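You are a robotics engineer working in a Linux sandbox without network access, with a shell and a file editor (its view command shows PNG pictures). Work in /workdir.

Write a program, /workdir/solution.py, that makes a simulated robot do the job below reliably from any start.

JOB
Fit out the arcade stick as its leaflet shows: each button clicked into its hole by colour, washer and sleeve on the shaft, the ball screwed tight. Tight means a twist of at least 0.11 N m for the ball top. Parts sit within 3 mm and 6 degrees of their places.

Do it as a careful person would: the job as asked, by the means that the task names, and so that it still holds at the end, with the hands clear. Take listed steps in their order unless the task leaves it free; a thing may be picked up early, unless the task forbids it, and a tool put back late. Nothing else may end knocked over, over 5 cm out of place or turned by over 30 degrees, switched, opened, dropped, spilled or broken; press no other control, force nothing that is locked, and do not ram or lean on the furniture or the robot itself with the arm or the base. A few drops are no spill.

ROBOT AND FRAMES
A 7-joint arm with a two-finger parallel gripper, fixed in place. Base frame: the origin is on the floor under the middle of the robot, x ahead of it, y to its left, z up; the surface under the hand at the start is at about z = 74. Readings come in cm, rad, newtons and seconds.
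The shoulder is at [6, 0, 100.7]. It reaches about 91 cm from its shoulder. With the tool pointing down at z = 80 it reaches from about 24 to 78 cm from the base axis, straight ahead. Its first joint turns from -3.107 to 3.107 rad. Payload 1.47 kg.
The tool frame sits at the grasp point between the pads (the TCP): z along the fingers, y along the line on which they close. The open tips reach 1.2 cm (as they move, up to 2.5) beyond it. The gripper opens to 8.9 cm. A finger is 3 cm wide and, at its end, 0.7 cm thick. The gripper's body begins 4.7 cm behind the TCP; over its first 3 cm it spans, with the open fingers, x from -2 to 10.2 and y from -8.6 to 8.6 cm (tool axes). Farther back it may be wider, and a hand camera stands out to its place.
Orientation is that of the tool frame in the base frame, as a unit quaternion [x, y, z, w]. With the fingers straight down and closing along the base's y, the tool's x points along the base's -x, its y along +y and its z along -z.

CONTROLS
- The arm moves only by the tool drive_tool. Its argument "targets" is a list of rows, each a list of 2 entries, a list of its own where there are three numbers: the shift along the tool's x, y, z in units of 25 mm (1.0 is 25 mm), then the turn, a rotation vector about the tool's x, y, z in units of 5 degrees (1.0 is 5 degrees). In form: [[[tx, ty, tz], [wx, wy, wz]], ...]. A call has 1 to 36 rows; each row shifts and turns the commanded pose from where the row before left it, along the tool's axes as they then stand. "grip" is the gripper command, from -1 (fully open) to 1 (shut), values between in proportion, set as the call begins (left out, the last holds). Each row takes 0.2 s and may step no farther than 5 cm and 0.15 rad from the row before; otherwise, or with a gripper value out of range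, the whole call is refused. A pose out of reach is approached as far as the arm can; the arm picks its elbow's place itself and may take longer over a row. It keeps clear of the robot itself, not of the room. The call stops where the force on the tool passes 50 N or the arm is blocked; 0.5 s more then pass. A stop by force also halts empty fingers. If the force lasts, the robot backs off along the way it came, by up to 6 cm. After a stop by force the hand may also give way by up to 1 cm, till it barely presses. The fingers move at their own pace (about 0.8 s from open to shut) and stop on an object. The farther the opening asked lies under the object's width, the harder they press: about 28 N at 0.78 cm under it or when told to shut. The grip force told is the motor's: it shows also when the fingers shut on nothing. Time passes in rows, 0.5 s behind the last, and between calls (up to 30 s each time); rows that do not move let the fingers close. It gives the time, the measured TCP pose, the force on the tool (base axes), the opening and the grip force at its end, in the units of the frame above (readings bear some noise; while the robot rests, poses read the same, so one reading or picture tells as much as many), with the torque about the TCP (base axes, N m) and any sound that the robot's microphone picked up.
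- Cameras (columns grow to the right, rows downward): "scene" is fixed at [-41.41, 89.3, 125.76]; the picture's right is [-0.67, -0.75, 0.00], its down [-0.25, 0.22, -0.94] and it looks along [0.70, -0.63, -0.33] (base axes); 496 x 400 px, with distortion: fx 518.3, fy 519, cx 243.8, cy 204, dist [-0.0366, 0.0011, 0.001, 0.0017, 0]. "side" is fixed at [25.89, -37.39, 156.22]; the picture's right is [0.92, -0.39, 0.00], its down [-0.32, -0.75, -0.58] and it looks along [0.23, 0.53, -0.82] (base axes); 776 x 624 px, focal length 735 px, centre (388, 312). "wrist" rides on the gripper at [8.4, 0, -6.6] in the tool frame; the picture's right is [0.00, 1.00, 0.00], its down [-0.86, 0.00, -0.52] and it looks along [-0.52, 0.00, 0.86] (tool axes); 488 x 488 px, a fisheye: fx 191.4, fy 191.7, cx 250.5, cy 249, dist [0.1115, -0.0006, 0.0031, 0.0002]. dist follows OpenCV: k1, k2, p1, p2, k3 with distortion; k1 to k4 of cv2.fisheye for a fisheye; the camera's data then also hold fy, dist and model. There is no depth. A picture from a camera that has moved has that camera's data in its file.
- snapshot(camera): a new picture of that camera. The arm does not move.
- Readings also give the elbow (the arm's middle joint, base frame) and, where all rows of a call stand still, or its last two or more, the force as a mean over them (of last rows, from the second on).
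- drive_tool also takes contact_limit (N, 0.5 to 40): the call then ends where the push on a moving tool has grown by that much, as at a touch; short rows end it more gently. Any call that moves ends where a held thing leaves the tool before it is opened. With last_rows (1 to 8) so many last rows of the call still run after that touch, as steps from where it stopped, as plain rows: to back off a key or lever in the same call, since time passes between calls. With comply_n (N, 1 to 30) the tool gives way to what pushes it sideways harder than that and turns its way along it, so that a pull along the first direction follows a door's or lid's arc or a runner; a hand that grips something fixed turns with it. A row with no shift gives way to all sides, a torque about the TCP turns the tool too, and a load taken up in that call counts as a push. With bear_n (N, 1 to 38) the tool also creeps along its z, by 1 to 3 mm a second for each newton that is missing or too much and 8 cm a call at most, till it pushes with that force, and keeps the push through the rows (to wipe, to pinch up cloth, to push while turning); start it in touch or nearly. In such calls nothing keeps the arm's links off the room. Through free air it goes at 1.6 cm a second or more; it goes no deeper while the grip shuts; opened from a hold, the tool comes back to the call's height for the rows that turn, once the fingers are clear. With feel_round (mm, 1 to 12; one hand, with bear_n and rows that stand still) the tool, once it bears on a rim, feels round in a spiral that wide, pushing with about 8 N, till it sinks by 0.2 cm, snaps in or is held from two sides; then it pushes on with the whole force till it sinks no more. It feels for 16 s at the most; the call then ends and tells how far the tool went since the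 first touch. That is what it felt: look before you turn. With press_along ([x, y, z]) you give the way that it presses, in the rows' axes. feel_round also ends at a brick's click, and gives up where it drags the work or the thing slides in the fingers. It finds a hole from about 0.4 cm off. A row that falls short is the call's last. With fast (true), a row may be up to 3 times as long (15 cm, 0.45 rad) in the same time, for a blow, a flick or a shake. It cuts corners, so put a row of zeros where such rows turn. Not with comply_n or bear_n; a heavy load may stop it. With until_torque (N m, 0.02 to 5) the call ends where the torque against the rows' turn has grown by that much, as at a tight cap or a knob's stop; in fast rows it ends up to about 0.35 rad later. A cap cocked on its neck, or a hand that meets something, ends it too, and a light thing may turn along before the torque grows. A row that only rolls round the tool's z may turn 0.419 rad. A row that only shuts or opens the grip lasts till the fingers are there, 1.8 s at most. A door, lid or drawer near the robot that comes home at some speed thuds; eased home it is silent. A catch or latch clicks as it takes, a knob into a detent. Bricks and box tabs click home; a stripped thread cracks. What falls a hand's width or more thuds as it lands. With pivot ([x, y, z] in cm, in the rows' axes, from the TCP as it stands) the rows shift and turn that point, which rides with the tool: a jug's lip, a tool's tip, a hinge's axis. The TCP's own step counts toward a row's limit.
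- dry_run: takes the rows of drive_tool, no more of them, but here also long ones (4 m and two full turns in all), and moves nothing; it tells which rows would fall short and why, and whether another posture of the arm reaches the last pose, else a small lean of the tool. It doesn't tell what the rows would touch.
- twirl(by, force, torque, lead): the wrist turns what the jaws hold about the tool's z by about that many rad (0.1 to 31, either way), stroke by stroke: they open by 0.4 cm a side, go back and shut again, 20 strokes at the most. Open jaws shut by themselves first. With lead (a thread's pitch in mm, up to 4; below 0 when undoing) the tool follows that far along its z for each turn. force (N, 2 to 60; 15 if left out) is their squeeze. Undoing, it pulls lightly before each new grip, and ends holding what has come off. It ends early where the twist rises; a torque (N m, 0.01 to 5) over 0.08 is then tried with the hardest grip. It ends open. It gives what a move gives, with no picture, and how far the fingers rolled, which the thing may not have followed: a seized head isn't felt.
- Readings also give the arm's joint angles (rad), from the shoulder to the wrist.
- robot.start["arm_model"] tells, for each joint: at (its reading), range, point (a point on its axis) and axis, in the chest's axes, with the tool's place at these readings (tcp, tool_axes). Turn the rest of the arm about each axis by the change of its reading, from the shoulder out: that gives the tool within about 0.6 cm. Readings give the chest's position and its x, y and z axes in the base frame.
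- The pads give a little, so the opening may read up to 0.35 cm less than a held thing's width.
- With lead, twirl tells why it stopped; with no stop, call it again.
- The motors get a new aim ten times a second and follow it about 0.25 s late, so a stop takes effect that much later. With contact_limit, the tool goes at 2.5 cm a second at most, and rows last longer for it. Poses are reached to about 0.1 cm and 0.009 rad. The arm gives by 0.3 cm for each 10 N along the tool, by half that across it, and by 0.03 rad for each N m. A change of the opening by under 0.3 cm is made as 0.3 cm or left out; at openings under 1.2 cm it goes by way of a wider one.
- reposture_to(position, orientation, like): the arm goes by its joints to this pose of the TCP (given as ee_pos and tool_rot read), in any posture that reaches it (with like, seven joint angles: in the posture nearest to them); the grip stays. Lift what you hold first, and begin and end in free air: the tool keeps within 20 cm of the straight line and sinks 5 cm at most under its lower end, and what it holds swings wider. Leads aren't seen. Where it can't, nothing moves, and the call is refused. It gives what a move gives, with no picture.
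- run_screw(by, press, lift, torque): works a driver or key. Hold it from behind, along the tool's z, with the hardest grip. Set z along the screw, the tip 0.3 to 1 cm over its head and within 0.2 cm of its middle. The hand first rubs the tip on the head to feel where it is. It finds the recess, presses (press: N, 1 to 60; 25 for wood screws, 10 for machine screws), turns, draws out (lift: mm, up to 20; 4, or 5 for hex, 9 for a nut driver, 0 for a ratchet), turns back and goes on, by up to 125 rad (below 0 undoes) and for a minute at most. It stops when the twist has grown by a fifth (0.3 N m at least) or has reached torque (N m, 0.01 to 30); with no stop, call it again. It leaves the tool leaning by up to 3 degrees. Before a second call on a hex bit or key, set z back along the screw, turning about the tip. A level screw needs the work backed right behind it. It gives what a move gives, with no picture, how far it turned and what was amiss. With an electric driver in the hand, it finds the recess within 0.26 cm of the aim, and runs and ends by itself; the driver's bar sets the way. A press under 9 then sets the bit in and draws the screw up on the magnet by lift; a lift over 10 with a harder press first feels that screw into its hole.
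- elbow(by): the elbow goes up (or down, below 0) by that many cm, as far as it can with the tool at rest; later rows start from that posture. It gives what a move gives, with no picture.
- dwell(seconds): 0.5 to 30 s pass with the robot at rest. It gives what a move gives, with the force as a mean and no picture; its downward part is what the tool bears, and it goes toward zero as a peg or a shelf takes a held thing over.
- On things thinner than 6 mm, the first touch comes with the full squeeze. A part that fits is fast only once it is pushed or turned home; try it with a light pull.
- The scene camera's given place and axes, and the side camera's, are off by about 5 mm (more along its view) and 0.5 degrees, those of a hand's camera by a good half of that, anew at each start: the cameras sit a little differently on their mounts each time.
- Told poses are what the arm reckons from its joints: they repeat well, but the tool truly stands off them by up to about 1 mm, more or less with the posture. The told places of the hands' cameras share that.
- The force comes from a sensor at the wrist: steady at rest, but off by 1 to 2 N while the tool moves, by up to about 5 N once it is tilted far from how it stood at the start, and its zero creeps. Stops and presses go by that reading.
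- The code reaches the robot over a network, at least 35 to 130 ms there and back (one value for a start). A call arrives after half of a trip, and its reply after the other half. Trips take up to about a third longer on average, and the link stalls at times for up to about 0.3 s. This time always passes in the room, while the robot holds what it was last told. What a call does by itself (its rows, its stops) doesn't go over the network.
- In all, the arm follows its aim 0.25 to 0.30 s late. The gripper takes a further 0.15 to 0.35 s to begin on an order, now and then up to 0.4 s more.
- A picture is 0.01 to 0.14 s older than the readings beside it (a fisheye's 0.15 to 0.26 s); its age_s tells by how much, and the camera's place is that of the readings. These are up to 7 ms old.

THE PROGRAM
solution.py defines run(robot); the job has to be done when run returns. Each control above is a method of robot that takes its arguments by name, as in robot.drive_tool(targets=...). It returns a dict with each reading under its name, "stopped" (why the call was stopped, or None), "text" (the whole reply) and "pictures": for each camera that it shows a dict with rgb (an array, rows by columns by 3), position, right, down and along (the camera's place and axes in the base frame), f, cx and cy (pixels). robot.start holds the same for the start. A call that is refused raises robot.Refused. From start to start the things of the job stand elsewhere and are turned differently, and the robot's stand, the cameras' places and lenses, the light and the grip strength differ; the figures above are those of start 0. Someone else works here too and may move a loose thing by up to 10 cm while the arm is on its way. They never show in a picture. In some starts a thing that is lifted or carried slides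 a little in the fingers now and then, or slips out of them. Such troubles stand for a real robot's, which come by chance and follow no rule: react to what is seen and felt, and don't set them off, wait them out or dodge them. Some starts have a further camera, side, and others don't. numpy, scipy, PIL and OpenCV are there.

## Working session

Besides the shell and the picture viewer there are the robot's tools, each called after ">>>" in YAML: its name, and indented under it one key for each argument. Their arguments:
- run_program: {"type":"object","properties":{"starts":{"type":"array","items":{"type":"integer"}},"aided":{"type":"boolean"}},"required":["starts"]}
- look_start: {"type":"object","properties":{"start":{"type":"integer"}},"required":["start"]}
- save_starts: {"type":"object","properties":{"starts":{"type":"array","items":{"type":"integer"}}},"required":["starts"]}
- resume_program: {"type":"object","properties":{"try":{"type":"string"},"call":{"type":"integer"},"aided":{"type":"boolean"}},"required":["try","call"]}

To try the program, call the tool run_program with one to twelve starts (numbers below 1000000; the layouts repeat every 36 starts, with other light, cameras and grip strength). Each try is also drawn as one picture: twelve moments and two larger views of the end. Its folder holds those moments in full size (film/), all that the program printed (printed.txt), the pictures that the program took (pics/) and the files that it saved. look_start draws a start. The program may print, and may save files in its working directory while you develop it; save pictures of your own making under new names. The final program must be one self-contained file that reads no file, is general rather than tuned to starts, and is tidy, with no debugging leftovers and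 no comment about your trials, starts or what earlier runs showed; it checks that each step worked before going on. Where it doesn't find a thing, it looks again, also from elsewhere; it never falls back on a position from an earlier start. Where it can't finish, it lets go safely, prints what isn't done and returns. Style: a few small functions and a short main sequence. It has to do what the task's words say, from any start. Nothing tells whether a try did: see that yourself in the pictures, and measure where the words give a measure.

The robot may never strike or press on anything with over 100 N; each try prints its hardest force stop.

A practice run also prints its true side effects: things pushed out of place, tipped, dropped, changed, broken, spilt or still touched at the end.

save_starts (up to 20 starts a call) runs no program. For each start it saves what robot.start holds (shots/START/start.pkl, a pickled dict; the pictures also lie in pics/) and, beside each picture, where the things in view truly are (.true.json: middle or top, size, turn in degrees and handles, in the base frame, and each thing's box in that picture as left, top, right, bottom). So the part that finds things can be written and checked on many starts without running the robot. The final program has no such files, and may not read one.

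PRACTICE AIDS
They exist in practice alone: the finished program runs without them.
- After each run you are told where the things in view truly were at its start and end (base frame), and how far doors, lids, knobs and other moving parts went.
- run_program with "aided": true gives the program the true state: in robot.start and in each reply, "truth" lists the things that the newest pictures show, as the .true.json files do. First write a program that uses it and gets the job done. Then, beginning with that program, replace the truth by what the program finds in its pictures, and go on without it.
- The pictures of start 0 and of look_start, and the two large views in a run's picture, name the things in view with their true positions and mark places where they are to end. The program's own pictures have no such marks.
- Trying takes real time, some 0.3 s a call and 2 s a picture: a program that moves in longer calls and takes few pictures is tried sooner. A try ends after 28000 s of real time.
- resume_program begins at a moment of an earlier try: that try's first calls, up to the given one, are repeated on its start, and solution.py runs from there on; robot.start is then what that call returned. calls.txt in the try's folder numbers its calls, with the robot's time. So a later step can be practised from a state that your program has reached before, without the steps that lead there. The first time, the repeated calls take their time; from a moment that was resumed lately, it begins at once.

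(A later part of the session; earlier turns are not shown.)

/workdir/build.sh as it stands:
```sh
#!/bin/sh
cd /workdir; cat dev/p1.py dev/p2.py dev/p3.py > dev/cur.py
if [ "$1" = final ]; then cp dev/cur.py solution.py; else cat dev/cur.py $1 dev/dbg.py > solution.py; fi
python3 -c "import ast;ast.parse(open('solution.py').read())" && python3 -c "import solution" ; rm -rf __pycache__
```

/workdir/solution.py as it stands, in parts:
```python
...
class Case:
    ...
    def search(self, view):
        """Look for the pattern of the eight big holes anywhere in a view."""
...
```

>>> run_program:
  starts: [55,61,66]

```text
start 55: the program ran to its end; ended at 784 s after 442 calls; force stops 0; side effects: none; picture: runs/032_start55/film.png
truly, at the start (base frame, cm): arcade stick case middle [50.8, 11.7, 78.7], turned -83.0 degrees; dust washer middle [45.1, 37.7, 75.3], turned -83.0 degrees; shaft sleeve middle [53.3, 39.7, 75.6], turned 107.0 degrees; red arcade button middle [48.4, -17.8, 75.8], turned -93.0 degrees; yellow arcade button middle [36.0, -10.4, 75.8], turned -93.0 degrees; green arcade button middle [42.0, -17.5, 75.8], turned -93.0 degrees; blue arcade button middle [55.1, -11.3, 75.8], turned -93.0 degrees; blue arcade button middle [35.7, -17.2, 75.8], turned -93.0 degrees; green arcade button middle [48.8, -11.0, 75.8], turned -93.0 degrees; red arcade button middle [42.4, -10.7, 75.8], turned -93.0 degrees; yellow arcade button middle [54.8, -18.1, 75.8], turned -93.0 degrees; small white button middle [32.4, 36.1, 75.8], turned -83.0 degrees; ball top middle [38.5, 36.9, 76.0], turned -83.0 degrees; lever tray middle [41.9, 37.3, 74.6], turned -83.0 degrees; duster middle [70.5, 40.8, 76.1], its own corners [[67.3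, 37.1, 74.1], [74.0, 31.9, 74.1], [65.4, 35.6, 74.1], [77.3, 44.4, 74.1]], 18% lying open; leaflet middle [76.3, 1.8, 87.3], turned -84.0 degrees
truly, at the end (base frame, cm): arcade stick case middle [50.8, 11.7, 78.7], turned -83.0 degrees; dust washer middle [49.2, 20.7, 79.9], turned -102.0 degrees; shaft sleeve middle [49.2, 20.7, 81.2], turned 169.0 degrees; red arcade button middle [51.7, 12.6, 79.3], turned -54.0 degrees; yellow arcade button middle [50.0, 0.9, 79.3], turned -73.0 degrees; green arcade button middle [49.6, 8.5, 79.3], turned -56.0 degrees; blue arcade button middle [54.0, 1.4, 79.3], turned -75.0 degrees; blue arcade button middle [47.7, 12.1, 79.3], turned -43.0 degrees; green arcade button middle [54.1, 5.2, 79.3], turned -71.0 degrees; red arcade button middle [50.1, 4.7, 79.3], turned -72.0 degrees; yellow arcade button middle [53.6, 9.0, 79.3], turned -64.0 degrees; small white button middle [57.7, 14.4, 79.3], turned -121.0 degrees; ball top middle [49.2, 20.7, 84.1], turned 129.0 degrees; lever tray middle [41.9, 37.3, 74.6], turned -83.0 degrees; leaflet middle [76.3, 1.8, 87.3], turned -84.0 degrees; duster middle [70.5, 40.8, 76.1], its own corners [[67.3, 37.1, 74.1], [74.0, 31.9, 74.1], [65.4, 35.6, 74.1], [77.3, 44.4, 74.1]], 18% lying open
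The arcade stick is fitted out.

start 61: the program ran to its end; ended at 792 s after 453 calls; force stops 0; side effects: none; picture: runs/032_start61/film.png
truly, at the start (base frame, cm): arcade stick case middle [50.0, 14.6, 78.7], turned -91.0 degrees; dust washer middle [49.2, 37.0, 75.3], turned -90.0 degrees; shaft sleeve middle [55.5, 33.1, 75.6], turned -132.0 degrees; red arcade button middle [49.3, -18.9, 75.8], turned -93.0 degrees; yellow arcade button middle [36.9, -11.3, 75.8], turned -93.0 degrees; green arcade button middle [42.9, -18.5, 75.8], turned -93.0 degrees; blue arcade button middle [56.1, -12.5, 75.8], turned -93.0 degrees; blue arcade button middle [36.5, -18.1, 75.8], turned -93.0 degrees; green arcade button middle [49.7, -12.1, 75.8], turned -93.0 degrees; red arcade button middle [43.3, -11.7, 75.8], turned -93.0 degrees; yellow arcade button middle [55.7, -19.3, 75.8], turned -93.0 degrees; small white button middle [36.4, 37.0, 75.8], turned -90.0 degrees; ball top middle [42.6, 37.0, 76.0], turned -90.0 degrees; lever tray middle [46.0, 37.0, 74.6], turned -90.0 degrees
truly, at the end (base frame, cm): arcade stick case middle [50.0, 14.6, 78.7], turned -91.0 degrees; dust washer middle [49.7, 23.8, 79.9], turned -102.0 degrees; shaft sleeve middle [49.7, 23.9, 81.2], turned -158.0 degrees; red arcade button middle [51.0, 15.4, 79.3], turned -48.0 degrees; yellow arcade button middle [47.7, 4.0, 79.3], turned -69.0 degrees; green arcade button middle [52.3, 7.8, 79.3], turned -58.0 degrees; blue arcade button middle [47.0, 15.5, 79.3], turned -60.0 degrees; blue arcade button middle [51.7, 4.0, 79.3], turned -60.0 degrees; green arcade button middle [48.4, 11.6, 79.3], turned -68.0 degrees; red arcade button middle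 [48.3, 7.8, 79.3], turned -66.0 degrees; yellow arcade button middle [52.4, 11.6, 79.3], turned -51.0 degrees; small white button middle [57.2, 16.3, 79.3], turned -124.0 degrees; ball top middle [49.7, 23.8, 84.1], turned 130.0 degrees; lever tray middle [46.0, 37.0, 74.6], turned -90.0 degrees; leaflet middle [76.9, 7.7, 87.3], turned -104.0 degrees; duster middle [70.5, 40.8, 76.1], its own corners [[67.3, 37.1, 74.1], [74.0, 31.9, 74.1], [65.4, 35.6, 74.1], [77.3, 44.4, 74.1]], 18% lying open
Trying again: the green button is not there at a closer look.
The arcade stick is fitted out.

start 66: the program ran to its end; ended at 770 s after 446 calls; force stops 0; side effects: none; picture: runs/032_start66/film.png
truly, at the start (base frame, cm): arcade stick case middle [35.8, 47.8, 78.7], turned -41.0 degrees; dust washer middle [19.2, 64.5, 75.3], turned -45.0 degrees; shaft sleeve middle [27.9, 67.5, 75.6], turned 106.0 degrees; red arcade button middle [58.8, 25.4, 75.8], turned -41.0 degrees; yellow arcade button middle [45.3, 20.1, 75.8], turned -41.0 degrees; green arcade button middle [54.6, 20.5, 75.8], turned -41.0 degrees; blue arcade button middle [57.8, 34.6, 75.8], turned -41.0 degrees; blue arcade button middle [50.4, 15.6, 75.8], turned -41.0 degrees; green arcade button middle [53.6, 29.8, 75.8], turned -41.0 degrees; red arcade button middle [49.5, 24.9, 75.8], turned -41.0 degrees; yellow arcade button middle [63.0, 30.2, 75.8], turned -41.0 degrees; small white button middle [10.2, 55.4, 75.8], turned -45.0 degrees; ball top middle [14.6, 59.8, 76.0], turned -45.0 degrees; button tray middle [54.1, 25.1, 74.5], turned -41.0 degrees
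truly, at the end (base frame, cm): arcade stick case middle [35.8, 47.8, 78.7], turned -41.0 degrees; dust washer middle [28.6, 53.6, 79.9], turned -65.0 degrees; shaft sleeve middle [28.6, 53.5, 81.2], turned 89.0 degrees; red arcade button middle [35.9, 49.0, 79.3], turned -9.0 degrees; yellow arcade button middle [42.3, 39.1, 79.3], turned -21.0 degrees; green arcade button middle [37.0, 44.6, 79.3], turned -6.0 degrees; blue arcade button middle [45.0, 42.1, 79.3], turned -27.0 degrees; blue arcade button middle [33.2, 46.0, 79.3], turned 2.0 degrees; green arcade button middle [42.5, 45.1, 79.3], turned -19.0 degrees; red arcade button middle [39.9, 42.1, 79.3], turned -21.0 degrees; yellow arcade button middle [39.7, 47.6, 79.3], turned -13.0 degrees; small white button middle [39.2, 54.3, 79.3], turned -72.0 degrees; ball top middle [28.6, 53.5, 84.1], turned 176.0 degrees; lever tray middle [17.0, 62.2, 74.6], turned -45.0 degrees; duster middle [31.7, 82.2, 76.1], its own corners [[32.0, 77.4, 74.1], [40.4, 78.4, 74.1], [31.7, 75.0, 74.1], [33.9, 89.6, 74.1]], 18% lying open; leaflet middle [66.7, 58.1, 87.3], turned -64.0 degrees
The arcade stick is fitted out.
```

```bash
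cd /workdir && for s in 55 61; do echo == $s; n=$(grep -n "pick v.*yellow" runs/032_start$s/notes.txt | tail -1 | cut -d: -f1); sed -n "$n,$((n+14))p" runs/032_start$s/notes.txt | cut -c1-190; done; python3 - <<'E'
import re,glob,numpy as np
for f in sorted(glob.glob('/workdir/runs/032_*/notes.txt')):
    F=[];dO=[]
    for l in open(f):
        m=re.search(r'held drive \d+ (\{.*\}) .* open ([\d.]+) ([\d.]+) F (\[.*\])',l)
        if m and m.group(1)=='{}': F.append(np.linalg.norm(eval(m.group(4)))); dO.append(abs(float(m.group(2))-float(m.group(3))))
    print(f[-21:],len(F),'max F in free carries',round(max(F),1),'max opening change',round(max(dO),2))
E
./build.sh final; cmp solution.py tmp/final_v1.py && echo same
```

```text
== 55
  427.6 #302 pick v48  yellow button[0.03, 0.02, 2.02][-0.0, 0.0, -1.0]s0.89 3.33
  427.6 #302 fetch v48 
  427.6 #302 placing_pose v48 grasp rel-1.65 t-0.003345331629473865
  428.4 #303       held drive 1 {} [36.0, -10.45, 83.06] -> [36.01, -10.43, 85.69] open 3.33 3.33 F [-0.1, -0.1, -0.9]
  432.1 #304       held drive 15 {} [36.01, -10.43, 85.69] -> [51.05, 13.18, 85.65] open 3.33 3.33 F [0.0, -0.2, -0.9]
  433.0 #305       held drive 1 {} [51.05, 13.18, 85.65] -> [51.06, 13.17, 85.65] open 3.33 3.33 F [-0.2, -0.4, -1.0]
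  433.0 #306 seen_in_hand v49 yellow button[-0.02, 0.07, 1.9][-0.0, 0.0, -1.0]s0.84
  433.0 #306   case v49 [ 0.023  0.03   0.001 -0.001] [0.93]
  435.3 #307       held drive 7 {} [51.06, 13.17, 85.65] -> [50.06, 0.96, 85.7] open 3.33 3.33 F [-0.2, 0.0, -0.8]
  436.1 #308       held drive 1 {'contact_limit': 8} [50.06, 0.96, 85.7] -> [49.98, 1.01, 85.37] open 3.33 3.33 F [-0.1, -0.2, -0.8]
  437.4 #309       held drive 3 {'contact_limit': 6} [49.98, 1.01, 85.37] -> [50.0, 0.89, 84.63] open 3.33 3.33 F [0.1, -0.1, -0.7]
  438.7 #310       held drive 3 {'contact_limit': 6} [50.0, 0.89, 84.63] -> [50.04, 0.97, 84.19] open 3.33 3.33 F [-0.1, 0.0, -0.7]
  441.0 #311       held drive 8 {'contact_limit': 6} [50.04, 0.97, 84.19] -> [50.03, 0.94, 83.08] open 3.33 3.33 F [-0.1, 0.0, -0.7]
  441.0 #311 insert v49  [0.0, 0.02, -0.83] F [-0.1, 0.0, -0.7]
  449.6 #316     fit_button/press/move/drive [50.04, 0.93, 83.19] open 0.0 F [-0.5, 0.1, 0.2] snap stopped in row 10: the force on the tool changed by as much as was asked; the commanded pos
== 61
  446.2 #313 pick v51  yellow button[-0.07, 0.04, 1.96][-0.0, 0.0, -1.0]s0.88 3.29
  446.2 #313 fetch v51 
  446.2 #313 placing_pose v51 grasp rel-2.40 t-0.0003865510586301935
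  447.0 #314       held drive 1 {} [36.87, -11.33, 82.92] -> [36.93, -11.39, 85.78] open 3.29 3.29 F [0.1, -0.4, -0.5]
  450.9 #315       held drive 16 {} [36.93, -11.39, 85.78] -> [54.38, 14.12, 85.57] open 3.29 3.29 F [-0.4, -0.3, -0.7]
  451.7 #316       held drive 1 {} [54.38, 14.12, 85.57] -> [54.4, 14.13, 85.58] open 3.29 3.29 F [-0.2, -0.1, -0.5]
  451.7 #317 seen_in_hand v52 yellow button[-0.12, 0.05, 1.96][-0.0, -0.0, -1.0]s0.90
  451.7 #317   case v52 [-0.025  0.055  0.001  0.001] [0.9]
  453.9 #318       held drive 7 {} [54.4, 14.13, 85.58] -> [47.67, 3.97, 85.73] open 3.29 3.29 F [0.1, 0.0, -0.2]
  454.7 #319       held drive 1 {'contact_limit': 8} [47.67, 3.97, 85.73] -> [47.69, 4.11, 85.31] open 3.29 3.29 F [-0.2, -0.1, -0.5]
  455.9 #320       held drive 3 {'contact_limit': 6} [47.69, 4.11, 85.31] -> [47.63, 3.96, 84.6] open 3.29 3.29 F [-0.1, -0.3, -0.6]
  457.1 #321       held drive 3 {'contact_limit': 6} [47.63, 3.96, 84.6] -> [47.7, 3.97, 84.06] open 3.29 3.29 F [-0.1, -0.3, -0.6]
  459.1 #322       held drive 7 {'contact_limit': 6} [47.7, 3.97, 84.06] -> [47.68, 3.99, 83.08] open 3.29 3.29 F [-0.2, -0.2, -0.3]
  459.1 #322 insert v52  [-0.01, -0.01, -0.77] F [-0.2, -0.2, -0.3]
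  467.7 #327     fit_button/press/move/drive [47.74, 4.14, 83.19] open 0.0 F [-0.3, -0.1, 0.3] snap stopped in row 10: the force on the tool changed by as much as was asked; the commanded po
032_start55/notes.txt 85 max F in free carries 1.2 max opening change 0.0
032_start61/notes.txt 85 max F in free carries 1.1 max opening change 0.11
032_start66/notes.txt 84 max F in free carries 1.5 max opening change 0.0
same
```

>>> run_program:
  starts: [72,73,74,75,76,77,78,79,80,81,82,90]

```text
start 72: the program ran to its end; ended at 840 s after 499 calls; force stops 0; side effects: none; picture: runs/033_start72/film.png
truly, at the start (base frame, cm): arcade stick case middle [51.1, 18.4, 78.7], turned -97.0 degrees; dust washer middle [49.2, 42.0, 75.3], turned -90.0 degrees; shaft sleeve middle [57.6, 42.3, 75.6], turned -102.0 degrees; red arcade button middle [50.5, -14.0, 75.8], turned -83.0 degrees; yellow arcade button middle [37.0, -8.8, 75.8], turned -83.0 degrees; green arcade button middle [44.2, -14.8, 75.8], turned -83.0 degrees; blue arcade button middle [56.1, -6.5, 75.8], turned -83.0 degrees; blue arcade button middle [37.8, -15.5, 75.8], turned -83.0 degrees; green arcade button middle [49.7, -7.3, 75.8], turned -83.0 degrees; red arcade button middle [43.4, -8.0, 75.8], turned -83.0 degrees; yellow arcade button middle [56.9, -13.3, 75.8], turned -83.0 degrees; small white button middle [36.4, 42.0, 75.8], turned -90.0 degrees; ball top middle [42.6, 42.0, 76.0], turned -90.0 degrees; leaflet middle [74.7, 10.7, 87.3], turned -89.0 degrees; button tray middle [46.9, -11.0, 74.5], turned -83.0 degrees; lever tray middle [46.0, 42.0, 74.6], turned -90.0 degrees
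truly, at the end (base frame, cm): arcade stick case middle [51.1, 18.4, 78.7], turned -97.0 degrees; dust washer middle [51.8, 27.6, 79.9], turned -103.0 degrees; shaft sleeve middle [51.8, 27.6, 81.2], turned -166.0 degrees; red arcade button middle [48.7, 11.9, 79.3], turned -52.0 degrees; yellow arcade button middle [47.7, 8.2, 79.3], turned -55.0 degrees; green arcade button middle [49.2, 15.6, 79.3], turned -43.0 degrees; blue arcade button middle [51.6, 7.7, 79.3], turned -69.0 degrees; blue arcade button middle [48.2, 19.6, 79.3], turned -30.0 degrees; green arcade button middle [52.7, 11.4, 79.3], turned -62.0 degrees; red arcade button middle [52.2, 19.1, 79.3], turned -52.0 degrees; yellow arcade button middle [53.1, 15.2, 79.3], turned -51.0 degrees; small white button middle [58.5, 19.3, 79.3], turned -123.0 degrees; ball top middle [51.8, 27.6, 84.1], turned 147.0 degrees; lever tray middle [46.0, 42.0, 74.6], turned -90.0 degrees; leaflet middle [74.7, 10.7, 87.3], turned -89.0 degrees; duster middle [70.5, 45.7, 76.1], its own corners [[67.4, 42.1, 74.1], [74.0, 36.8, 74.1], [65.4, 40.6, 74.1], [77.3, 49.4, 74.1]], 18% lying open
Trying again: the blue button was missed.
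The arcade stick is fitted out.

start 73: the program ran to its end; ended at 857 s after 463 calls; force stops 0; side effects: none; picture: runs/033_start73/film.png
truly, at the start (base frame, cm): arcade stick case middle [48.5, 8.8, 78.7], turned 93.0 degrees; dust washer middle [49.2, 32.0, 75.3], turned -90.0 degrees; shaft sleeve middle [57.3, 34.3, 75.6], turned 96.0 degrees; red arcade button middle [49.9, -23.8, 75.8], turned -92.0 degrees; yellow arcade button middle [37.3, -16.6, 75.8], turned -92.0 degrees; green arcade button middle [43.5, -23.6, 75.8], turned -92.0 degrees; blue arcade button middle [56.5, -17.1, 75.8], turned -92.0 degrees; blue arcade button middle [37.1, -23.4, 75.8], turned -92.0 degrees; green arcade button middle [50.1, -17.0, 75.8], turned -92.0 degrees; red arcade button middle [43.7, -16.8, 75.8], turned -92.0 degrees; yellow arcade button middle [56.3, -23.9, 75.8], turned -92.0 degrees; small white button middle [36.4, 32.0, 75.8], turned -90.0 degrees; ball top middle [42.6, 32.0, 76.0], turned -90.0 degrees; lever tray middle [46.0, 32.0, 74.6], turned -90.0 degrees
truly, at the end (base frame, cm): arcade stick case middle [48.5, 8.8, 78.7], turned 93.0 degrees; dust washer middle [49.4, -0.5, 79.9], turned -137.0 degrees; shaft sleeve middle [49.4, -0.4, 81.2], turned 79.0 degrees; red arcade button middle [49.7, 15.6, 79.3], turned -45.0 degrees; yellow arcade button middle [46.0, 11.6, 79.3], turned -45.0 degrees; green arcade button middle [50.0, 11.8, 79.3], turned -42.0 degrees; blue arcade button middle [46.1, 19.2, 79.3], turned -51.0 degrees; blue arcade button middle [51.6, 8.1, 79.3], turned -47.0 degrees; green arcade button middle [45.7, 15.4, 79.3], turned -54.0 degrees; red arcade button middle [47.6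, 7.9, 79.3], turned -58.0 degrees; yellow arcade button middle [50.1, 19.5, 79.3], turned -37.0 degrees; small white button middle [41.4, 6.6, 79.3], turned -128.0 degrees; ball top middle [49.5, -0.4, 84.1], turned -125.0 degrees; leaflet middle [75.0, -7.8, 87.3], turned -84.0 degrees; button tray middle [46.8, -20.3, 74.5], turned -92.0 degrees; lever tray middle [46.0, 32.0, 74.6], turned -90.0 degrees
Trying again: the part slipped out.
The arcade stick is fitted out.

start 74: the program ran to its end; ended at 807 s after 441 calls; force stops 0; side effects: none; picture: runs/033_start74/film.png
truly, at the start (base frame, cm): arcade stick case middle [48.4, 14.7, 78.7], turned -91.0 degrees; dust washer middle [49.2, 37.0, 75.3], turned -90.0 degrees; shaft sleeve middle [53.3, 38.1, 75.6], turned 95.0 degrees; red arcade button middle [49.2, -17.4, 75.8], turned -90.0 degrees; yellow arcade button middle [36.4, -10.6, 75.8], turned -90.0 degrees; green arcade button middle [42.8, -17.4, 75.8], turned -90.0 degrees; blue arcade button middle [55.6, -10.6, 75.8], turned -90.0 degrees; blue arcade button middle [36.4, -17.4, 75.8], turned -90.0 degrees; green arcade button middle [49.2, -10.6, 75.8], turned -90.0 degrees; red arcade button middle [42.8, -10.6, 75.8], turned -90.0 degrees; yellow arcade button middle [55.6, -17.4, 75.8], turned -90.0 degrees; small white button middle [36.4, 37.0, 75.8], turned -90.0 degrees; ball top middle [42.6, 37.0, 76.0], turned -90.0 degrees; button tray middle [46.0, -14.0, 74.5], turned -90.0 degrees; battery cell middle [56.3, -34.4, 74.9], turned -90.0 degrees; battery cell middle [60.3, -34.4, 74.9], turned -90.0 degrees
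truly, at the end (base frame, cm): arcade stick case middle [48.3, 14.7, 78.7], turned -90.0 degrees; dust washer middle [48.0, 23.9, 79.9], turned -101.0 degrees; shaft sleeve middle [48.0, 23.9, 81.2], turned 25.0 degrees; red arcade button middle [49.3, 15.5, 79.3], turned -48.0 degrees; yellow arcade button middle [46.0, 4.1, 79.3], turned -68.0 degrees; green arcade button middle [46.7, 11.7, 79.3], turned -49.0 degrees; blue arcade button middle [50.0, 4.1, 79.3], turned -71.0 degrees; blue arcade button middle [45.3, 15.5, 79.3], turned -43.0 degrees; green arcade button middle [50.7, 7.9, 79.3], turned -65.0 degrees; red arcade button middle [46.7, 7.9, 79.3], turned -63.0 degrees; yellow arcade button middle [50.7, 11.7, 79.3], turned -58.0 degrees; small white button middle [55.5, 16.4, 79.3], turned -123.0 degrees; ball top middle [48.0, 23.9, 84.1], turned 129.0 degrees; lever tray middle [46.0, 37.0, 74.6], turned -90.0 degrees; leaflet middle [73.7, 6.0, 87.3], turned -93.0 degrees; duster middle [70.5, 40.8, 76.1], its own corners [[67.3, 37.1, 74.1], [74.0, 31.9, 74.1], [65.4, 35.6, 74.1], [77.3, 44.4, 74.1]], 18% lying open
The arcade stick is fitted out.

start 75: the program ran to its end; ended at 767 s after 442 calls; force stops 0; side effects: none; picture: runs/033_start75/film.png
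truly, at the start (base frame, cm): arcade stick case middle [46.4, 23.7, 78.7], turned -91.0 degrees; dust washer middle [44.2, 47.0, 75.3], turned -90.0 degrees; shaft sleeve middle [50.2, 47.0, 75.6], turned -90.0 degrees; red arcade button middle [44.1, -8.1, 75.8], turned -93.0 degrees; yellow arcade button middle [31.7, -0.7, 75.8], turned -93.0 degrees; green arcade button middle [37.7, -7.8, 75.8], turned -93.0 degrees; blue arcade button middle [50.8, -1.6, 75.8], turned -93.0 degrees; blue arcade button middle [31.3, -7.5, 75.8], turned -93.0 degrees; green arcade button middle [44.4, -1.3, 75.8], turned -93.0 degrees; red arcade button middle [38.1, -1.0, 75.8], turned -93.0 degrees; yellow arcade button middle [50.5, -8.4, 75.8], turned -93.0 degrees; small white button middle [31.4, 47.0, 75.8], turned -90.0 degrees; ball top middle [37.6, 47.0, 76.0], turned -90.0 degrees; button tray middle [41.1, -4.5, 74.5], turned -93.0 degrees; leaflet middle [73.7, 12.6, 87.3], turned -79.0 degrees; battery cell middle [51.3, -24.4, 74.9], turned -90.0 degrees
truly, at the end (base frame, cm): arcade stick case middle [46.4, 23.7, 78.7], turned -91.0 degrees; dust washer middle [46.2, 32.9, 79.9], turned -102.0 degrees; shaft sleeve middle [46.2, 32.9, 81.2], turned -51.0 degrees; red arcade button middle [47.4, 24.5, 79.3], turned -46.0 degrees; yellow arcade button middle [44.0, 13.2, 79.3], turned -76.0 degrees; green arcade button middle [44.7, 20.7, 79.3], turned -48.0 degrees; blue arcade button middle [48.0, 13.1, 79.3], turned -77.0 degrees; blue arcade button middle [43.4, 24.6, 79.3], turned -44.0 degrees; green arcade button middle [48.7, 16.8, 79.3], turned -72.0 degrees; red arcade button middle [44.7, 16.9, 79.3], turned -69.0 degrees; yellow arcade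 button middle [48.7, 20.6, 79.3], turned -57.0 degrees; small white button middle [53.7, 25.3, 79.3], turned -121.0 degrees; ball top middle [46.2, 32.9, 84.1], turned -110.0 degrees; lever tray middle [41.0, 47.0, 74.6], turned -90.0 degrees; duster middle [65.5, 50.8, 76.1], its own corners [[62.3, 47.1, 74.1], [69.0, 41.8, 74.1], [60.4, 45.6, 74.1], [72.3, 54.4, 74.1]], 18% lying open; leaflet middle [73.7, 12.6, 87.3], turned -79.0 degrees
The arcade stick is fitted out.

start 76: the program ran to its end; ended at 928 s after 547 calls; force stops 0; side effects: none; picture: runs/033_start76/film.png
truly, at the start (base frame, cm): arcade stick case middle [24.9, 50.1, 78.7], turned -52.0 degrees; dust washer middle [8.6, 68.0, 75.3], turned -45.0 degrees; shaft sleeve middle [10.8, 80.7, 74.6], turned -165.0 degrees; red arcade button middle [49.3, 29.6, 75.8], turned -39.0 degrees; yellow arcade button middle [35.9, 24.0, 75.8], turned -39.0 degrees; green arcade button middle [45.2, 24.6, 75.8], turned -39.0 degrees; blue arcade button middle [48.1, 38.8, 75.8], turned -39.0 degrees; blue arcade button middle [41.2, 19.7, 75.8], turned -39.0 degrees; green arcade button middle [44.0, 33.9, 75.8], turned -39.0 degrees; red arcade button middle [40.0, 28.9, 75.8], turned -39.0 degrees; yellow arcade button middle [53.3, 34.5, 75.8], turned -39.0 degrees; small white button middle [-0.4, 59.0, 75.8], turned -45.0 degrees; ball top middle [4.0, 63.4, 76.0], turned -45.0 degrees; lever tray middle [6.4, 65.8, 74.6], turned -45.0 degrees; button tray middle [44.6, 29.3, 74.5], turned -39.0 degrees
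truly, at the end (base frame, cm): arcade stick case middle [24.9, 50.1, 78.7], turned -52.0 degrees; dust washer middle [18.9, 57.2, 79.9], turned -55.0 degrees; shaft sleeve middle [18.9, 57.1, 81.2], turned -122.0 degrees; red arcade button middle [27.7, 43.7, 79.3], turned -8.0 degrees; yellow arcade button middle [28.6, 49.2, 79.3], turned -12.0 degrees; green arcade button middle [25.4, 46.7, 79.3], turned -4.0 degrees; blue arcade button middle [32.8, 42.8, 79.3], turned -27.0 degrees; blue arcade button middle [22.0, 48.9, 79.3], turned 6.0 degrees; green arcade button middle [30.9, 46.2, 79.3], turned -17.0 degrees; red arcade button middle [25.2, 51.3, 79.3], turned -11.0 degrees; yellow arcade button middle [29.6, 40.4, 79.3], turned -15.0 degrees; small white button middle [29.5, 55.9, 79.3], turned -75.0 degrees; ball top middle [18.9, 57.1, 84.1], turned -154.0 degrees; lever tray middle [6.4, 65.8, 74.6], turned -45.0 degrees; duster middle [21.1, 85.7, 76.1], its own corners [[21.4, 80.9, 74.1], [29.8, 81.9, 74.1], [21.1, 78.5, 74.1], [23.3, 93.1, 74.1]], 18% lying open; leaflet middle [55.1, 57.9, 87.3], turned -38.0 degrees
Trying again: the green button is not there at a closer look.
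Trying again: something is in the way to the green button.
The arcade stick is fitted out.

start 77: the program ran to its end; ended at 779 s after 460 calls; force stops 0; side effects: none; picture: runs/033_start77/film.png
truly, at the start (base frame, cm): arcade stick case middle [50.3, 13.4, 78.7], turned -87.0 degrees; dust washer middle [49.2, 37.0, 75.3], turned -90.0 degrees; shaft sleeve middle [54.7, 44.6, 75.2], turned 29.0 degrees; red arcade button middle [48.9, -17.3, 75.8], turned -98.0 degrees; yellow arcade button middle [37.3, -8.7, 75.8], turned -98.0 degrees; green arcade button middle [42.6, -16.4, 75.8], turned -98.0 degrees; blue arcade button middle [56.3, -11.5, 75.8], turned -98.0 degrees; blue arcade button middle [36.3, -15.4, 75.8], turned -98.0 degrees; green arcade button middle [49.9, -10.6, 75.8], turned -98.0 degrees; red arcade button middle [43.6, -9.6, 75.8], turned -98.0 degrees; yellow arcade button middle [55.3, -18.2, 75.8], turned -98.0 degrees; small white button middle [36.4, 37.0, 75.8], turned -90.0 degrees; ball top middle [42.6, 37.0, 76.0], turned -90.0 degrees; button tray middle [46.3, -13.5, 74.5], turned -98.0 degrees; battery cell middle [56.3, -34.4, 74.9], turned -90.0 degrees; battery cell middle [60.3, -34.4, 74.9], turned -90.0 degrees
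truly, at the end (base frame, cm): arcade stick case middle [50.3, 13.4, 78.7], turned -87.0 degrees; dust washer middle [49.4, 22.6, 79.9], turned -103.0 degrees; shaft sleeve middle [49.4, 22.5, 81.2], turned 15.0 degrees; red arcade button middle [51.2, 14.2, 79.3], turned -59.0 degrees; yellow arcade button middle [48.6, 2.7, 79.3], turned -78.0 degrees; green arcade button middle [48.8, 10.3, 79.3], turned -61.0 degrees; blue arcade button middle [52.6, 2.9, 79.3], turned -74.0 degrees; blue arcade button middle [47.2, 14.0, 79.3], turned -56.0 degrees; green arcade button middle [53.0, 6.7, 79.3], turned -76.0 degrees; red arcade button middle [49.0, 6.5, 79.3], turned -75.0 degrees; yellow arcade button middle [52.8, 10.5, 79.3], turned -64.0 degrees; small white button middle [57.4, 15.5, 79.3], turned -123.0 degrees; ball top middle [49.4, 22.5, 84.1], turned -110.0 degrees; lever tray middle [46.0, 37.0, 74.6], turned -90.0 degrees; leaflet middle [79.3, 6.3, 87.3], turned -107.0 degrees; duster middle [70.5, 40.8, 76.1], its own corners [[67.3, 37.1, 74.1], [74.0, 31.9, 74.1], [65.4, 35.6, 74.1], [77.3, 44.4, 74.1]], 18% lying open
Trying again: the part slipped out.
The arcade stick is fitted out.

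start 78: the program ran to its end; ended at 749 s after 421 calls; force stops 0; side effects: none; picture: runs/033_start78/film.png
truly, at the start (base frame, cm): arcade stick case middle [26.4, 51.2, 78.7], turned -33.0 degrees; dust washer middle [8.6, 68.0, 75.3], turned -45.0 degrees; shaft sleeve middle [8.5, 79.8, 75.2], turned -65.0 degrees; red arcade button middle [49.0, 30.2, 75.8], turned -50.0 degrees; yellow arcade button middle [34.8, 27.2, 75.8], turned -50.0 degrees; green arcade button middle [44.1, 26.1, 75.8], turned -50.0 degrees; blue arcade button middle [49.5, 39.6, 75.8], turned -50.0 degrees; blue arcade button middle [39.2, 22.0, 75.8], turned -50.0 degrees; green arcade button middle [44.6, 35.4, 75.8], turned -50.0 degrees; red arcade button middle [39.7, 31.3, 75.8], turned -50.0 degrees; yellow arcade button middle [53.9, 34.4, 75.8], turned -50.0 degrees; small white button middle [-0.4, 59.0, 75.8], turned -45.0 degrees; ball top middle [4.0, 63.4, 76.0], turned -45.0 degrees; button tray middle [44.3, 30.8, 74.5], turned -50.0 degrees; battery cell middle [64.1, 22.6, 74.9], turned -45.0 degrees
truly, at the end (base frame, cm): arcade stick case middle [26.5, 51.2, 78.7], turned -33.0 degrees; dust washer middle [18.6, 55.9, 79.9], turned -55.0 degrees; shaft sleeve middle [18.6, 55.9, 81.2], turned -17.0 degrees; red arcade button middle [26.3, 52.5, 79.3], turned -16.0 degrees; yellow arcade button middle [34.1, 43.5, 79.3], turned -38.0 degrees; green arcade button middle [28.1, 48.2, 79.3], turned -21.0 degrees; blue arcade button middle [36.3, 46.9, 79.3], turned -38.0 degrees; blue arcade button middle [24.1, 49.1, 79.3], turned -13.0 degrees; green arcade button middle [33.4, 49.5, 79.3], turned -35.0 degrees; red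 arcade button middle [31.2, 46.1, 79.3], turned -33.0 degrees; yellow arcade button middle [30.3, 51.6, 79.3], turned -21.0 degrees; small white button middle [28.9, 58.2, 79.3], turned -71.0 degrees; ball top middle [18.6, 55.9, 84.1], turned -64.0 degrees; lever tray middle [6.4, 65.8, 74.6], turned -45.0 degrees; leaflet middle [51.6, 67.5, 87.3], turned -54.0 degrees; duster middle [21.1, 85.7, 76.1], its own corners [[21.4, 80.9, 74.1], [29.8, 81.9, 74.1], [21.1, 78.5, 74.1], [23.3, 93.1, 74.1]], 18% lying open
The arcade stick is fitted out.

start 79: the program ran to its end; ended at 803 s after 456 calls; force stops 0; side effects: none; picture: runs/033_start79/film.png
truly, at the start (base frame, cm): arcade stick case middle [52.0, 24.5, 78.7], turned -92.0 degrees; dust washer middle [49.2, 47.0, 75.3], turned -90.0 degrees; shaft sleeve middle [56.4, 48.5, 75.6], turned -9.0 degrees; red arcade button middle [50.2, -8.5, 75.8], turned -89.0 degrees; yellow arcade button middle [37.3, -1.9, 75.8], turned -89.0 degrees; green arcade button middle [43.8, -8.6, 75.8], turned -89.0 degrees; blue arcade button middle [56.5, -1.6, 75.8], turned -89.0 degrees; blue arcade button middle [37.4, -8.7, 75.8], turned -89.0 degrees; green arcade button middle [50.1, -1.7, 75.8], turned -89.0 degrees; red arcade button middle [43.7, -1.8, 75.8], turned -89.0 degrees; yellow arcade button middle [56.6, -8.4, 75.8], turned -89.0 degrees; small white button middle [36.4, 47.0, 75.8], turned -90.0 degrees; ball top middle [42.6, 47.0, 76.0], turned -90.0 degrees; button tray middle [46.9, -5.2, 74.5], turned -89.0 degrees; battery cell middle [56.3, -24.4, 74.9], turned -90.0 degrees; battery cell middle [60.3, -24.4, 74.9], turned -90.0 degrees
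truly, at the end (base frame, cm): arcade stick case middle [52.0, 24.5, 78.7], turned -92.0 degrees; dust washer middle [51.9, 33.8, 79.9], turned -103.0 degrees; shaft sleeve middle [51.9, 33.7, 81.2], turned -69.0 degrees; red arcade button middle [50.2, 17.8, 79.3], turned -57.0 degrees; yellow arcade button middle [54.3, 21.5, 79.3], turned -61.0 degrees; green arcade button middle [54.2, 17.7, 79.3], turned -56.0 degrees; blue arcade button middle [53.5, 13.9, 79.3], turned -70.0 degrees; blue arcade button middle [49.0, 25.4, 79.3], turned -44.0 degrees; green arcade button middle [50.3, 21.6, 79.3], turned -59.0 degrees; red arcade button middle [53.0, 25.3, 79.3], turned -58.0 degrees; yellow arcade button middle [49.5, 14.0, 79.3], turned -68.0 degrees; small white button middle [59.3, 26.1, 79.3], turned -123.0 degrees; ball top middle [51.9, 33.7, 84.1], turned 113.0 degrees; lever tray middle [46.0, 47.0, 74.6], turned -90.0 degrees; duster middle [70.5, 50.8, 76.1], its own corners [[67.3, 47.1, 74.1], [74.0, 41.9, 74.1], [65.4, 45.6, 74.1], [77.3, 54.4, 74.1]], 18% lying open; leaflet middle [75.0, 12.7, 87.3], turned -93.0 degrees
Trying again: the yellow button is not there at a closer look.
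The arcade stick is fitted out.

start 80: the program ran to its end; ended at 724 s after 424 calls; force stops 0; side effects: none; picture: runs/033_start80/film.png
truly, at the start (base frame, cm): arcade stick case middle [45.7, 21.9, 78.7], turned -89.0 degrees; dust washer middle [44.2, 47.0, 75.3], turned -90.0 degrees; shaft sleeve middle [51.0, 54.1, 75.2], turned -96.0 degrees; red arcade button middle [44.2, -9.2, 75.8], turned -90.0 degrees; yellow arcade button middle [31.4, -2.5, 75.8], turned -90.0 degrees; green arcade button middle [37.8, -9.3, 75.8], turned -90.0 degrees; blue arcade button middle [50.6, -2.4, 75.8], turned -90.0 degrees; blue arcade button middle [31.4, -9.3, 75.8], turned -90.0 degrees; green arcade button middle [44.2, -2.4, 75.8], turned -90.0 degrees; red arcade button middle [37.8, -2.5, 75.8], turned -90.0 degrees; yellow arcade button middle [50.6, -9.2, 75.8], turned -90.0 degrees; small white button middle [31.4, 47.0, 75.8], turned -90.0 degrees; ball top middle [37.6, 47.0, 76.0], turned -90.0 degrees; leaflet middle [69.3, 9.8, 87.3], turned -90.0 degrees; lever tray middle [41.0, 47.0, 74.6], turned -90.0 degrees; button tray middle [41.0, -5.9, 74.5], turned -90.0 degrees
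truly, at the end (base frame, cm): arcade stick case middle [45.7, 21.9, 78.7], turned -89.0 degrees; dust washer middle [45.1, 31.0, 79.9], turned -103.0 degrees; shaft sleeve middle [45.1, 31.1, 81.2], turned -146.0 degrees; red arcade button middle [46.6, 22.7, 79.3], turned -47.0 degrees; yellow arcade button middle [43.6, 11.2, 79.3], turned -68.0 degrees; green arcade button middle [44.1, 18.9, 79.3], turned -48.0 degrees; blue arcade button middle [47.6, 11.3, 79.3], turned -71.0 degrees; blue arcade button middle [42.6, 22.6, 79.3], turned -44.0 degrees; green arcade button middle [48.1, 15.1, 79.3], turned -66.0 degrees; red arcade button middle [44.1, 15.1, 79.3], turned -64.0 degrees; yellow arcade button middle [48.1, 18.9, 79.3], turned -62.0 degrees; small white button middle [52.8, 23.8, 79.3], turned -122.0 degrees; ball top middle [45.1, 31.1, 84.1], turned 64.0 degrees; lever tray middle [41.0, 47.0, 74.6], turned -90.0 degrees; duster middle [65.5, 50.8, 76.1], its own corners [[62.3, 47.1, 74.1], [69.0, 41.8, 74.1], [60.4, 45.6, 74.1], [72.3, 54.4, 74.1]], 18% lying open; leaflet middle [69.3, 9.8, 87.3], turned -90.0 degrees
The arcade stick is fitted out.

start 81: the program ran to its end; ended at 772 s after 444 calls; force stops 0; side effects: none; picture: runs/033_start81/film.png
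truly, at the start (base frame, cm): arcade stick case middle [43.8, 10.9, 78.7], turned -86.0 degrees; dust washer middle [44.2, 37.0, 75.3], turned -90.0 degrees; shaft sleeve middle [52.5, 36.8, 75.6], turned -111.0 degrees; red arcade button middle [43.9, -18.6, 75.8], turned -86.0 degrees; yellow arcade button middle [30.6, -12.7, 75.8], turned -86.0 degrees; green arcade button middle [37.5, -19.0, 75.8], turned -86.0 degrees; blue arcade button middle [49.8, -11.4, 75.8], turned -86.0 degrees; blue arcade button middle [31.1, -19.5, 75.8], turned -86.0 degrees; green arcade button middle [43.4, -11.8, 75.8], turned -86.0 degrees; red arcade button middle [37.0, -12.2, 75.8], turned -86.0 degrees; yellow arcade button middle [50.3, -18.1, 75.8], turned -86.0 degrees; small white button middle [31.4, 37.0, 75.8], turned -90.0 degrees; ball top middle [37.6, 37.0, 76.0], turned -90.0 degrees; battery cell middle [51.3, -34.4, 74.9], turned -90.0 degrees; button tray middle [40.4, -15.4, 74.5], turned -86.0 degrees; battery cell middle [55.3, -34.4, 74.9], turned -90.0 degrees
truly, at the end (base frame, cm): arcade stick case middle [43.8, 10.9, 78.7], turned -86.0 degrees; dust washer middle [42.9, 20.0, 79.9], turned -105.0 degrees; shaft sleeve middle [42.9, 20.0, 81.2], turned 117.0 degrees; red arcade button middle [44.8, 11.7, 79.3], turned -44.0 degrees; yellow arcade button middle [42.3, 0.1, 79.3], turned -58.0 degrees; green arcade button middle [42.4, 7.8, 79.3], turned -44.0 degrees; blue arcade button middle [46.3, 0.4, 79.3], turned -67.0 degrees; blue arcade button middle [40.8, 11.5, 79.3], turned -28.0 degrees; green arcade button middle [46.7, 4.2, 79.3], turned -60.0 degrees; red arcade button middle [42.7, 4.0, 79.3], turned -58.0 degrees; yellow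 arcade button middle [46.4, 8.0, 79.3], turned -47.0 degrees; small white button middle [50.9, 13.1, 79.3], turned -132.0 degrees; ball top middle [42.9, 20.0, 84.1], turned 130.0 degrees; lever tray middle [41.0, 37.0, 74.6], turned -90.0 degrees; duster middle [65.5, 40.8, 76.1], its own corners [[62.3, 37.1, 74.1], [69.0, 31.8, 74.1], [60.4, 35.6, 74.1], [72.3, 44.4, 74.1]], 18% lying open; leaflet middle [69.4, -3.5, 87.3], turned -91.0 degrees
The arcade stick is fitted out.

start 82: the program ran to its end; ended at 768 s after 442 calls; force stops 0; side effects: none; picture: runs/033_start82/film.png
truly, at the start (base frame, cm): arcade stick case middle [36.3, 44.7, 78.7], turned -46.0 degrees; dust washer middle [15.7, 61.0, 75.3], turned -45.0 degrees; shaft sleeve middle [17.0, 65.6, 75.6], turned -38.0 degrees; red arcade button middle [56.5, 22.1, 75.8], turned -46.0 degrees; yellow arcade button middle [42.6, 18.1, 75.8], turned -46.0 degrees; green arcade button middle [51.9, 17.7, 75.8], turned -46.0 degrees; blue arcade button middle [56.4, 31.5, 75.8], turned -46.0 degrees; blue arcade button middle [47.3, 13.2, 75.8], turned -46.0 degrees; green arcade button middle [51.8, 27.0, 75.8], turned -46.0 degrees; red arcade button middle [47.2, 22.6, 75.8], turned -46.0 degrees; yellow arcade button middle [61.1, 26.6, 75.8], turned -46.0 degrees; small white button middle [6.6, 51.9, 75.8], turned -45.0 degrees; ball top middle [11.0, 56.3, 76.0], turned -45.0 degrees; button tray middle [51.9, 22.4, 74.5], turned -46.0 degrees; battery cell middle [71.2, 15.5, 74.9], turned -45.0 degrees; leaflet middle [62.5, 51.5, 87.3], turned -45.0 degrees
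truly, at the end (base frame, cm): arcade stick case middle [36.3, 44.7, 78.7], turned -46.0 degrees; dust washer middle [29.7, 51.1, 79.9], turned -60.0 degrees; shaft sleeve middle [29.7, 51.2, 81.2], turned -70.0 degrees; red arcade button middle [36.5, 46.0, 79.3], turned -11.0 degrees; yellow arcade button middle [42.0, 35.5, 79.3], turned -29.0 degrees; green arcade button middle [37.2, 41.4, 79.3], turned -15.0 degrees; blue arcade button middle [44.9, 38.3, 79.3], turned -32.0 degrees; blue arcade button middle [33.6, 43.2, 79.3], turned -8.0 degrees; green arcade button middle [42.7, 41.5, 79.3], turned -28.0 degrees; red arcade button middle [39.8, 38.7, 79.3], turned -25.0 degrees; yellow arcade button middle [40.1, 44.2, 79.3], turned -17.0 degrees; small white button middle [40.3, 51.0, 79.3], turned -80.0 degrees; ball top middle [29.7, 51.1, 84.1], turned 172.0 degrees; lever tray middle [13.4, 58.7, 74.6], turned -45.0 degrees; leaflet middle [62.5, 51.5, 87.3], turned -45.0 degrees; duster middle [28.1, 78.7, 76.1], its own corners [[28.5, 73.8, 74.1], [36.9, 74.8, 74.1], [28.2, 71.5, 74.1], [30.4, 86.0, 74.1]], 18% lying open
The arcade stick is fitted out.

start 90: the program ran to its end; ended at 779 s after 441 calls; force stops 0; side effects: none; picture: runs/033_start90/film.png
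truly, at the start (base frame, cm): arcade stick case middle [33.9, 58.5, 78.7], turned -50.0 degrees; dust washer middle [15.7, 75.1, 75.3], turned -45.0 degrees; shaft sleeve middle [24.5, 78.3, 75.6], turned 59.0 degrees; red arcade button middle [56.0, 37.4, 75.8], turned -42.0 degrees; yellow arcade button middle [42.4, 32.5, 75.8], turned -42.0 degrees; green arcade button middle [51.7, 32.6, 75.8], turned -42.0 degrees; blue arcade button middle [55.3, 46.7, 75.8], turned -42.0 degrees; blue arcade button middle [47.4, 27.9, 75.8], turned -42.0 degrees; green arcade button middle [51.0, 42.0, 75.8], turned -42.0 degrees; red arcade button middle [46.7, 37.2, 75.8], turned -42.0 degrees; yellow arcade button middle [60.3, 42.1, 75.8], turned -42.0 degrees; small white button middle [6.6, 66.0, 75.8], turned -45.0 degrees; ball top middle [11.0, 70.4, 76.0], turned -45.0 degrees; button tray middle [51.4, 37.3, 74.5], turned -42.0 degrees
truly, at the end (base frame, cm): arcade stick case middle [33.9, 58.5, 78.7], turned -50.0 degrees; dust washer middle [27.8, 65.4, 79.9], turned -56.0 degrees; shaft sleeve middle [27.8, 65.3, 81.2], turned 88.0 degrees; red arcade button middle [37.0, 52.2, 79.3], turned -18.0 degrees; yellow arcade button middle [37.7, 57.7, 79.3], turned -24.0 degrees; green arcade button middle [40.1, 54.8, 79.3], turned -20.0 degrees; blue arcade button middle [42.1, 51.5, 79.3], turned -30.0 degrees; blue arcade button middle [31.1, 57.2, 79.3], turned -10.0 degrees; green arcade button middle [34.6, 55.2, 79.3], turned -22.0 degrees; red arcade button middle [34.2, 59.8, 79.3], turned -23.0 degrees; yellow arcade button middle [39.0, 48.9, 79.3], turned -21.0 degrees; small white button middle [38.3, 64.5, 79.3], turned -129.0 degrees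; ball top middle [27.7, 65.3, 84.1], turned 33.0 degrees; lever tray middle [13.4, 72.8, 74.6], turned -45.0 degrees; leaflet middle [55.0, 73.6, 87.3], turned -43.0 degrees; duster middle [28.1, 92.8, 76.1], its own corners [[28.5, 88.0, 74.1], [36.9, 89.0, 74.1], [28.2, 85.6, 74.1], [30.4, 100.2, 74.1]], 18% lying open
The arcade stick is fitted out.
```

```bash
cd /workdir && cat > tmp/t64.py <<'E'
import numpy as np,glob,os,cv2
# case x y yaw; washer, sleeve, R Y G B B G R Y, white, ball
D={72:"51.1 18.4 -97 51.8 27.6 51.8 27.6 48.7 11.9 47.7 8.2 49.2 15.6 51.6 7.7 48.2 19.6 52.7 11.4 52.2 19.1 53.1 15.2 58.5 19.3 51.8 27.6",
73:"48.5 8.8 93 49.4 -.5 49.4 -.4 49.7 15.6 46 11.6 50 11.8 46.1 19.2 51.6 8.1 45.7 15.4 47.6 7.9 50.1 19.5 41.4 6.6 49.5 -.4",
74:"48.3 14.7 -90 48 23.9 48 23.9 49.3 15.5 46 4.1 46.7 11.7 50 4.1 45.3 15.5 50.7 7.9 46.7 7.9 50.7 11.7 55.5 16.4 48 23.9",
75:"46.4 23.7 -91 46.2 32.9 46.2 32.9 47.4 24.5 44 13.2 44.7 20.7 48 13.1 43.4 24.6 48.7 16.8 44.7 16.9 48.7 20.6 53.7 25.3 46.2 32.9",
76:"24.9 50.1 -52 18.9 57.2 18.9 57.1 27.7 43.7 28.6 49.2 25.4 46.7 32.8 42.8 22 48.9 30.9 46.2 25.2 51.3 29.6 40.4 29.5 55.9 18.9 57.1",
77:"50.3 13.4 -87 49.4 22.6 49.4 22.5 51.2 14.2 48.6 2.7 48.8 10.3 52.6 2.9 47.2 14 53 6.7 49 6.5 52.8 10.5 57.4 15.5 49.4 22.5",
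78:"26.5 51.2 -33 18.6 55.9 18.6 55.9 26.3 52.5 34.1 43.5 28.1 48.2 36.3 46.9 24.1 49.1 33.4 49.5 31.2 46.1 30.3 51.6 28.9 58.2 18.6 55.9",
79:"52 24.5 -92 51.9 33.8 51.9 33.7 50.2 17.8 54.3 21.5 54.2 17.7 53.5 13.9 49 25.4 50.3 21.6 53 25.3 49.5 14 59.3 26.1 51.9 33.7",
80:"45.7 21.9 -89 45.1 31 45.1 31.1 46.6 22.7 43.6 11.2 44.1 18.9 47.6 11.3 42.6 22.6 48.1 15.1 44.1 15.1 48.1 18.9 52.8 23.8 45.1 31.1",
81:"43.8 10.9 -86 42.9 20 42.9 20 44.8 11.7 42.3 .1 42.4 7.8 46.3 .4 40.8 11.5 46.7 4.2 42.7 4 46.4 8 50.9 13.1 42.9 20",
82:"36.3 44.7 -46 29.7 51.1 29.7 51.2 36.5 46 42 35.5 37.2 41.4 44.9 38.3 33.6 43.2 42.7 41.5 39.8 38.7 40.1 44.2 40.3 51 29.7 51.1",
90:"33.9 58.5 -50 27.8 65.4 27.8 65.3 37 52.2 37.7 57.7 40.1 54.8 42.1 51.5 31.1 57.2 34.6 55.2 34.2 59.8 39 48.9 38.3 64.5 27.7 65.3"}
P={'S':[(-9.2,-.4)],'R':[(-.8,1),(6.8,-1.6)],'Y':[(3,2.4),(10.6,-2.2)],'G':[(6.8,2.4),(3,-1.6)],'B':[(10.6,1.8),(-.8,-3)],'W':[(-1.8,7.2)]}
for s,t in D.items():
    v=np.array(t.split(),float); z=(v[3::2]-v[0]+1j*(v[4::2]-v[1]))*np.exp(-1j*np.radians(v[2]))
    print(s,'worst offset mm',round(10*max(min(abs(q-complex(*h)) for h in P[k]) for q,k in zip(z,'SSRYGBBGRYWS')),1),end='; ')
print()
for s in (72,73,76,77):
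    T={int(l.split()[0]):float(l.split()[1]) for l in open(f'runs/033_start{s}/calls.txt')}
    ims=[]
    for f in sorted(glob.glob(f'runs/033_start{s}/pics/*_wrist.png'))[13:]:
        n=int(os.path.basename(f)[:3]); im=cv2.resize(cv2.imread(f)[20:400,54:434],(100,100),interpolation=cv2.INTER_AREA)
        cv2.putText(im,f'{n}',(2,10),0,.35,(255,255,255),1); ims.append(im)
    ims+=[0*ims[0]]*(-len(ims)%14)
    cv2.imwrite(f'tmp/m{s}.png',np.vstack([np.hstack(ims[i:i+14]) for i in range(0,len(ims),14)]))
cv2.imwrite('tmp/o.png',np.vstack([cv2.imread(f'tmp/m{s}.png') for s in (73,77)]))
cv2.imwrite('tmp/o2.png',np.vstack([cv2.imread(f'tmp/m{s}.png') for s in (72,76)]))
E
python3 tmp/t64.py; cmp solution.py runs/033_start90/solution.py && echo "solution.py is the file that was tried"
```

```text
72 worst offset mm 0.9; 73 worst offset mm 1.3; 74 worst offset mm 1.0; 75 worst offset mm 1.0; 76 worst offset mm 1.4; 77 worst offset mm 0.8; 78 worst offset mm 1.4; 79 worst offset mm 0.9; 80 worst offset mm 1.3; 81 worst offset mm 1.5; 82 worst offset mm 1.8; 90 worst offset mm 1.6; 
solution.py is the file that was tried
```

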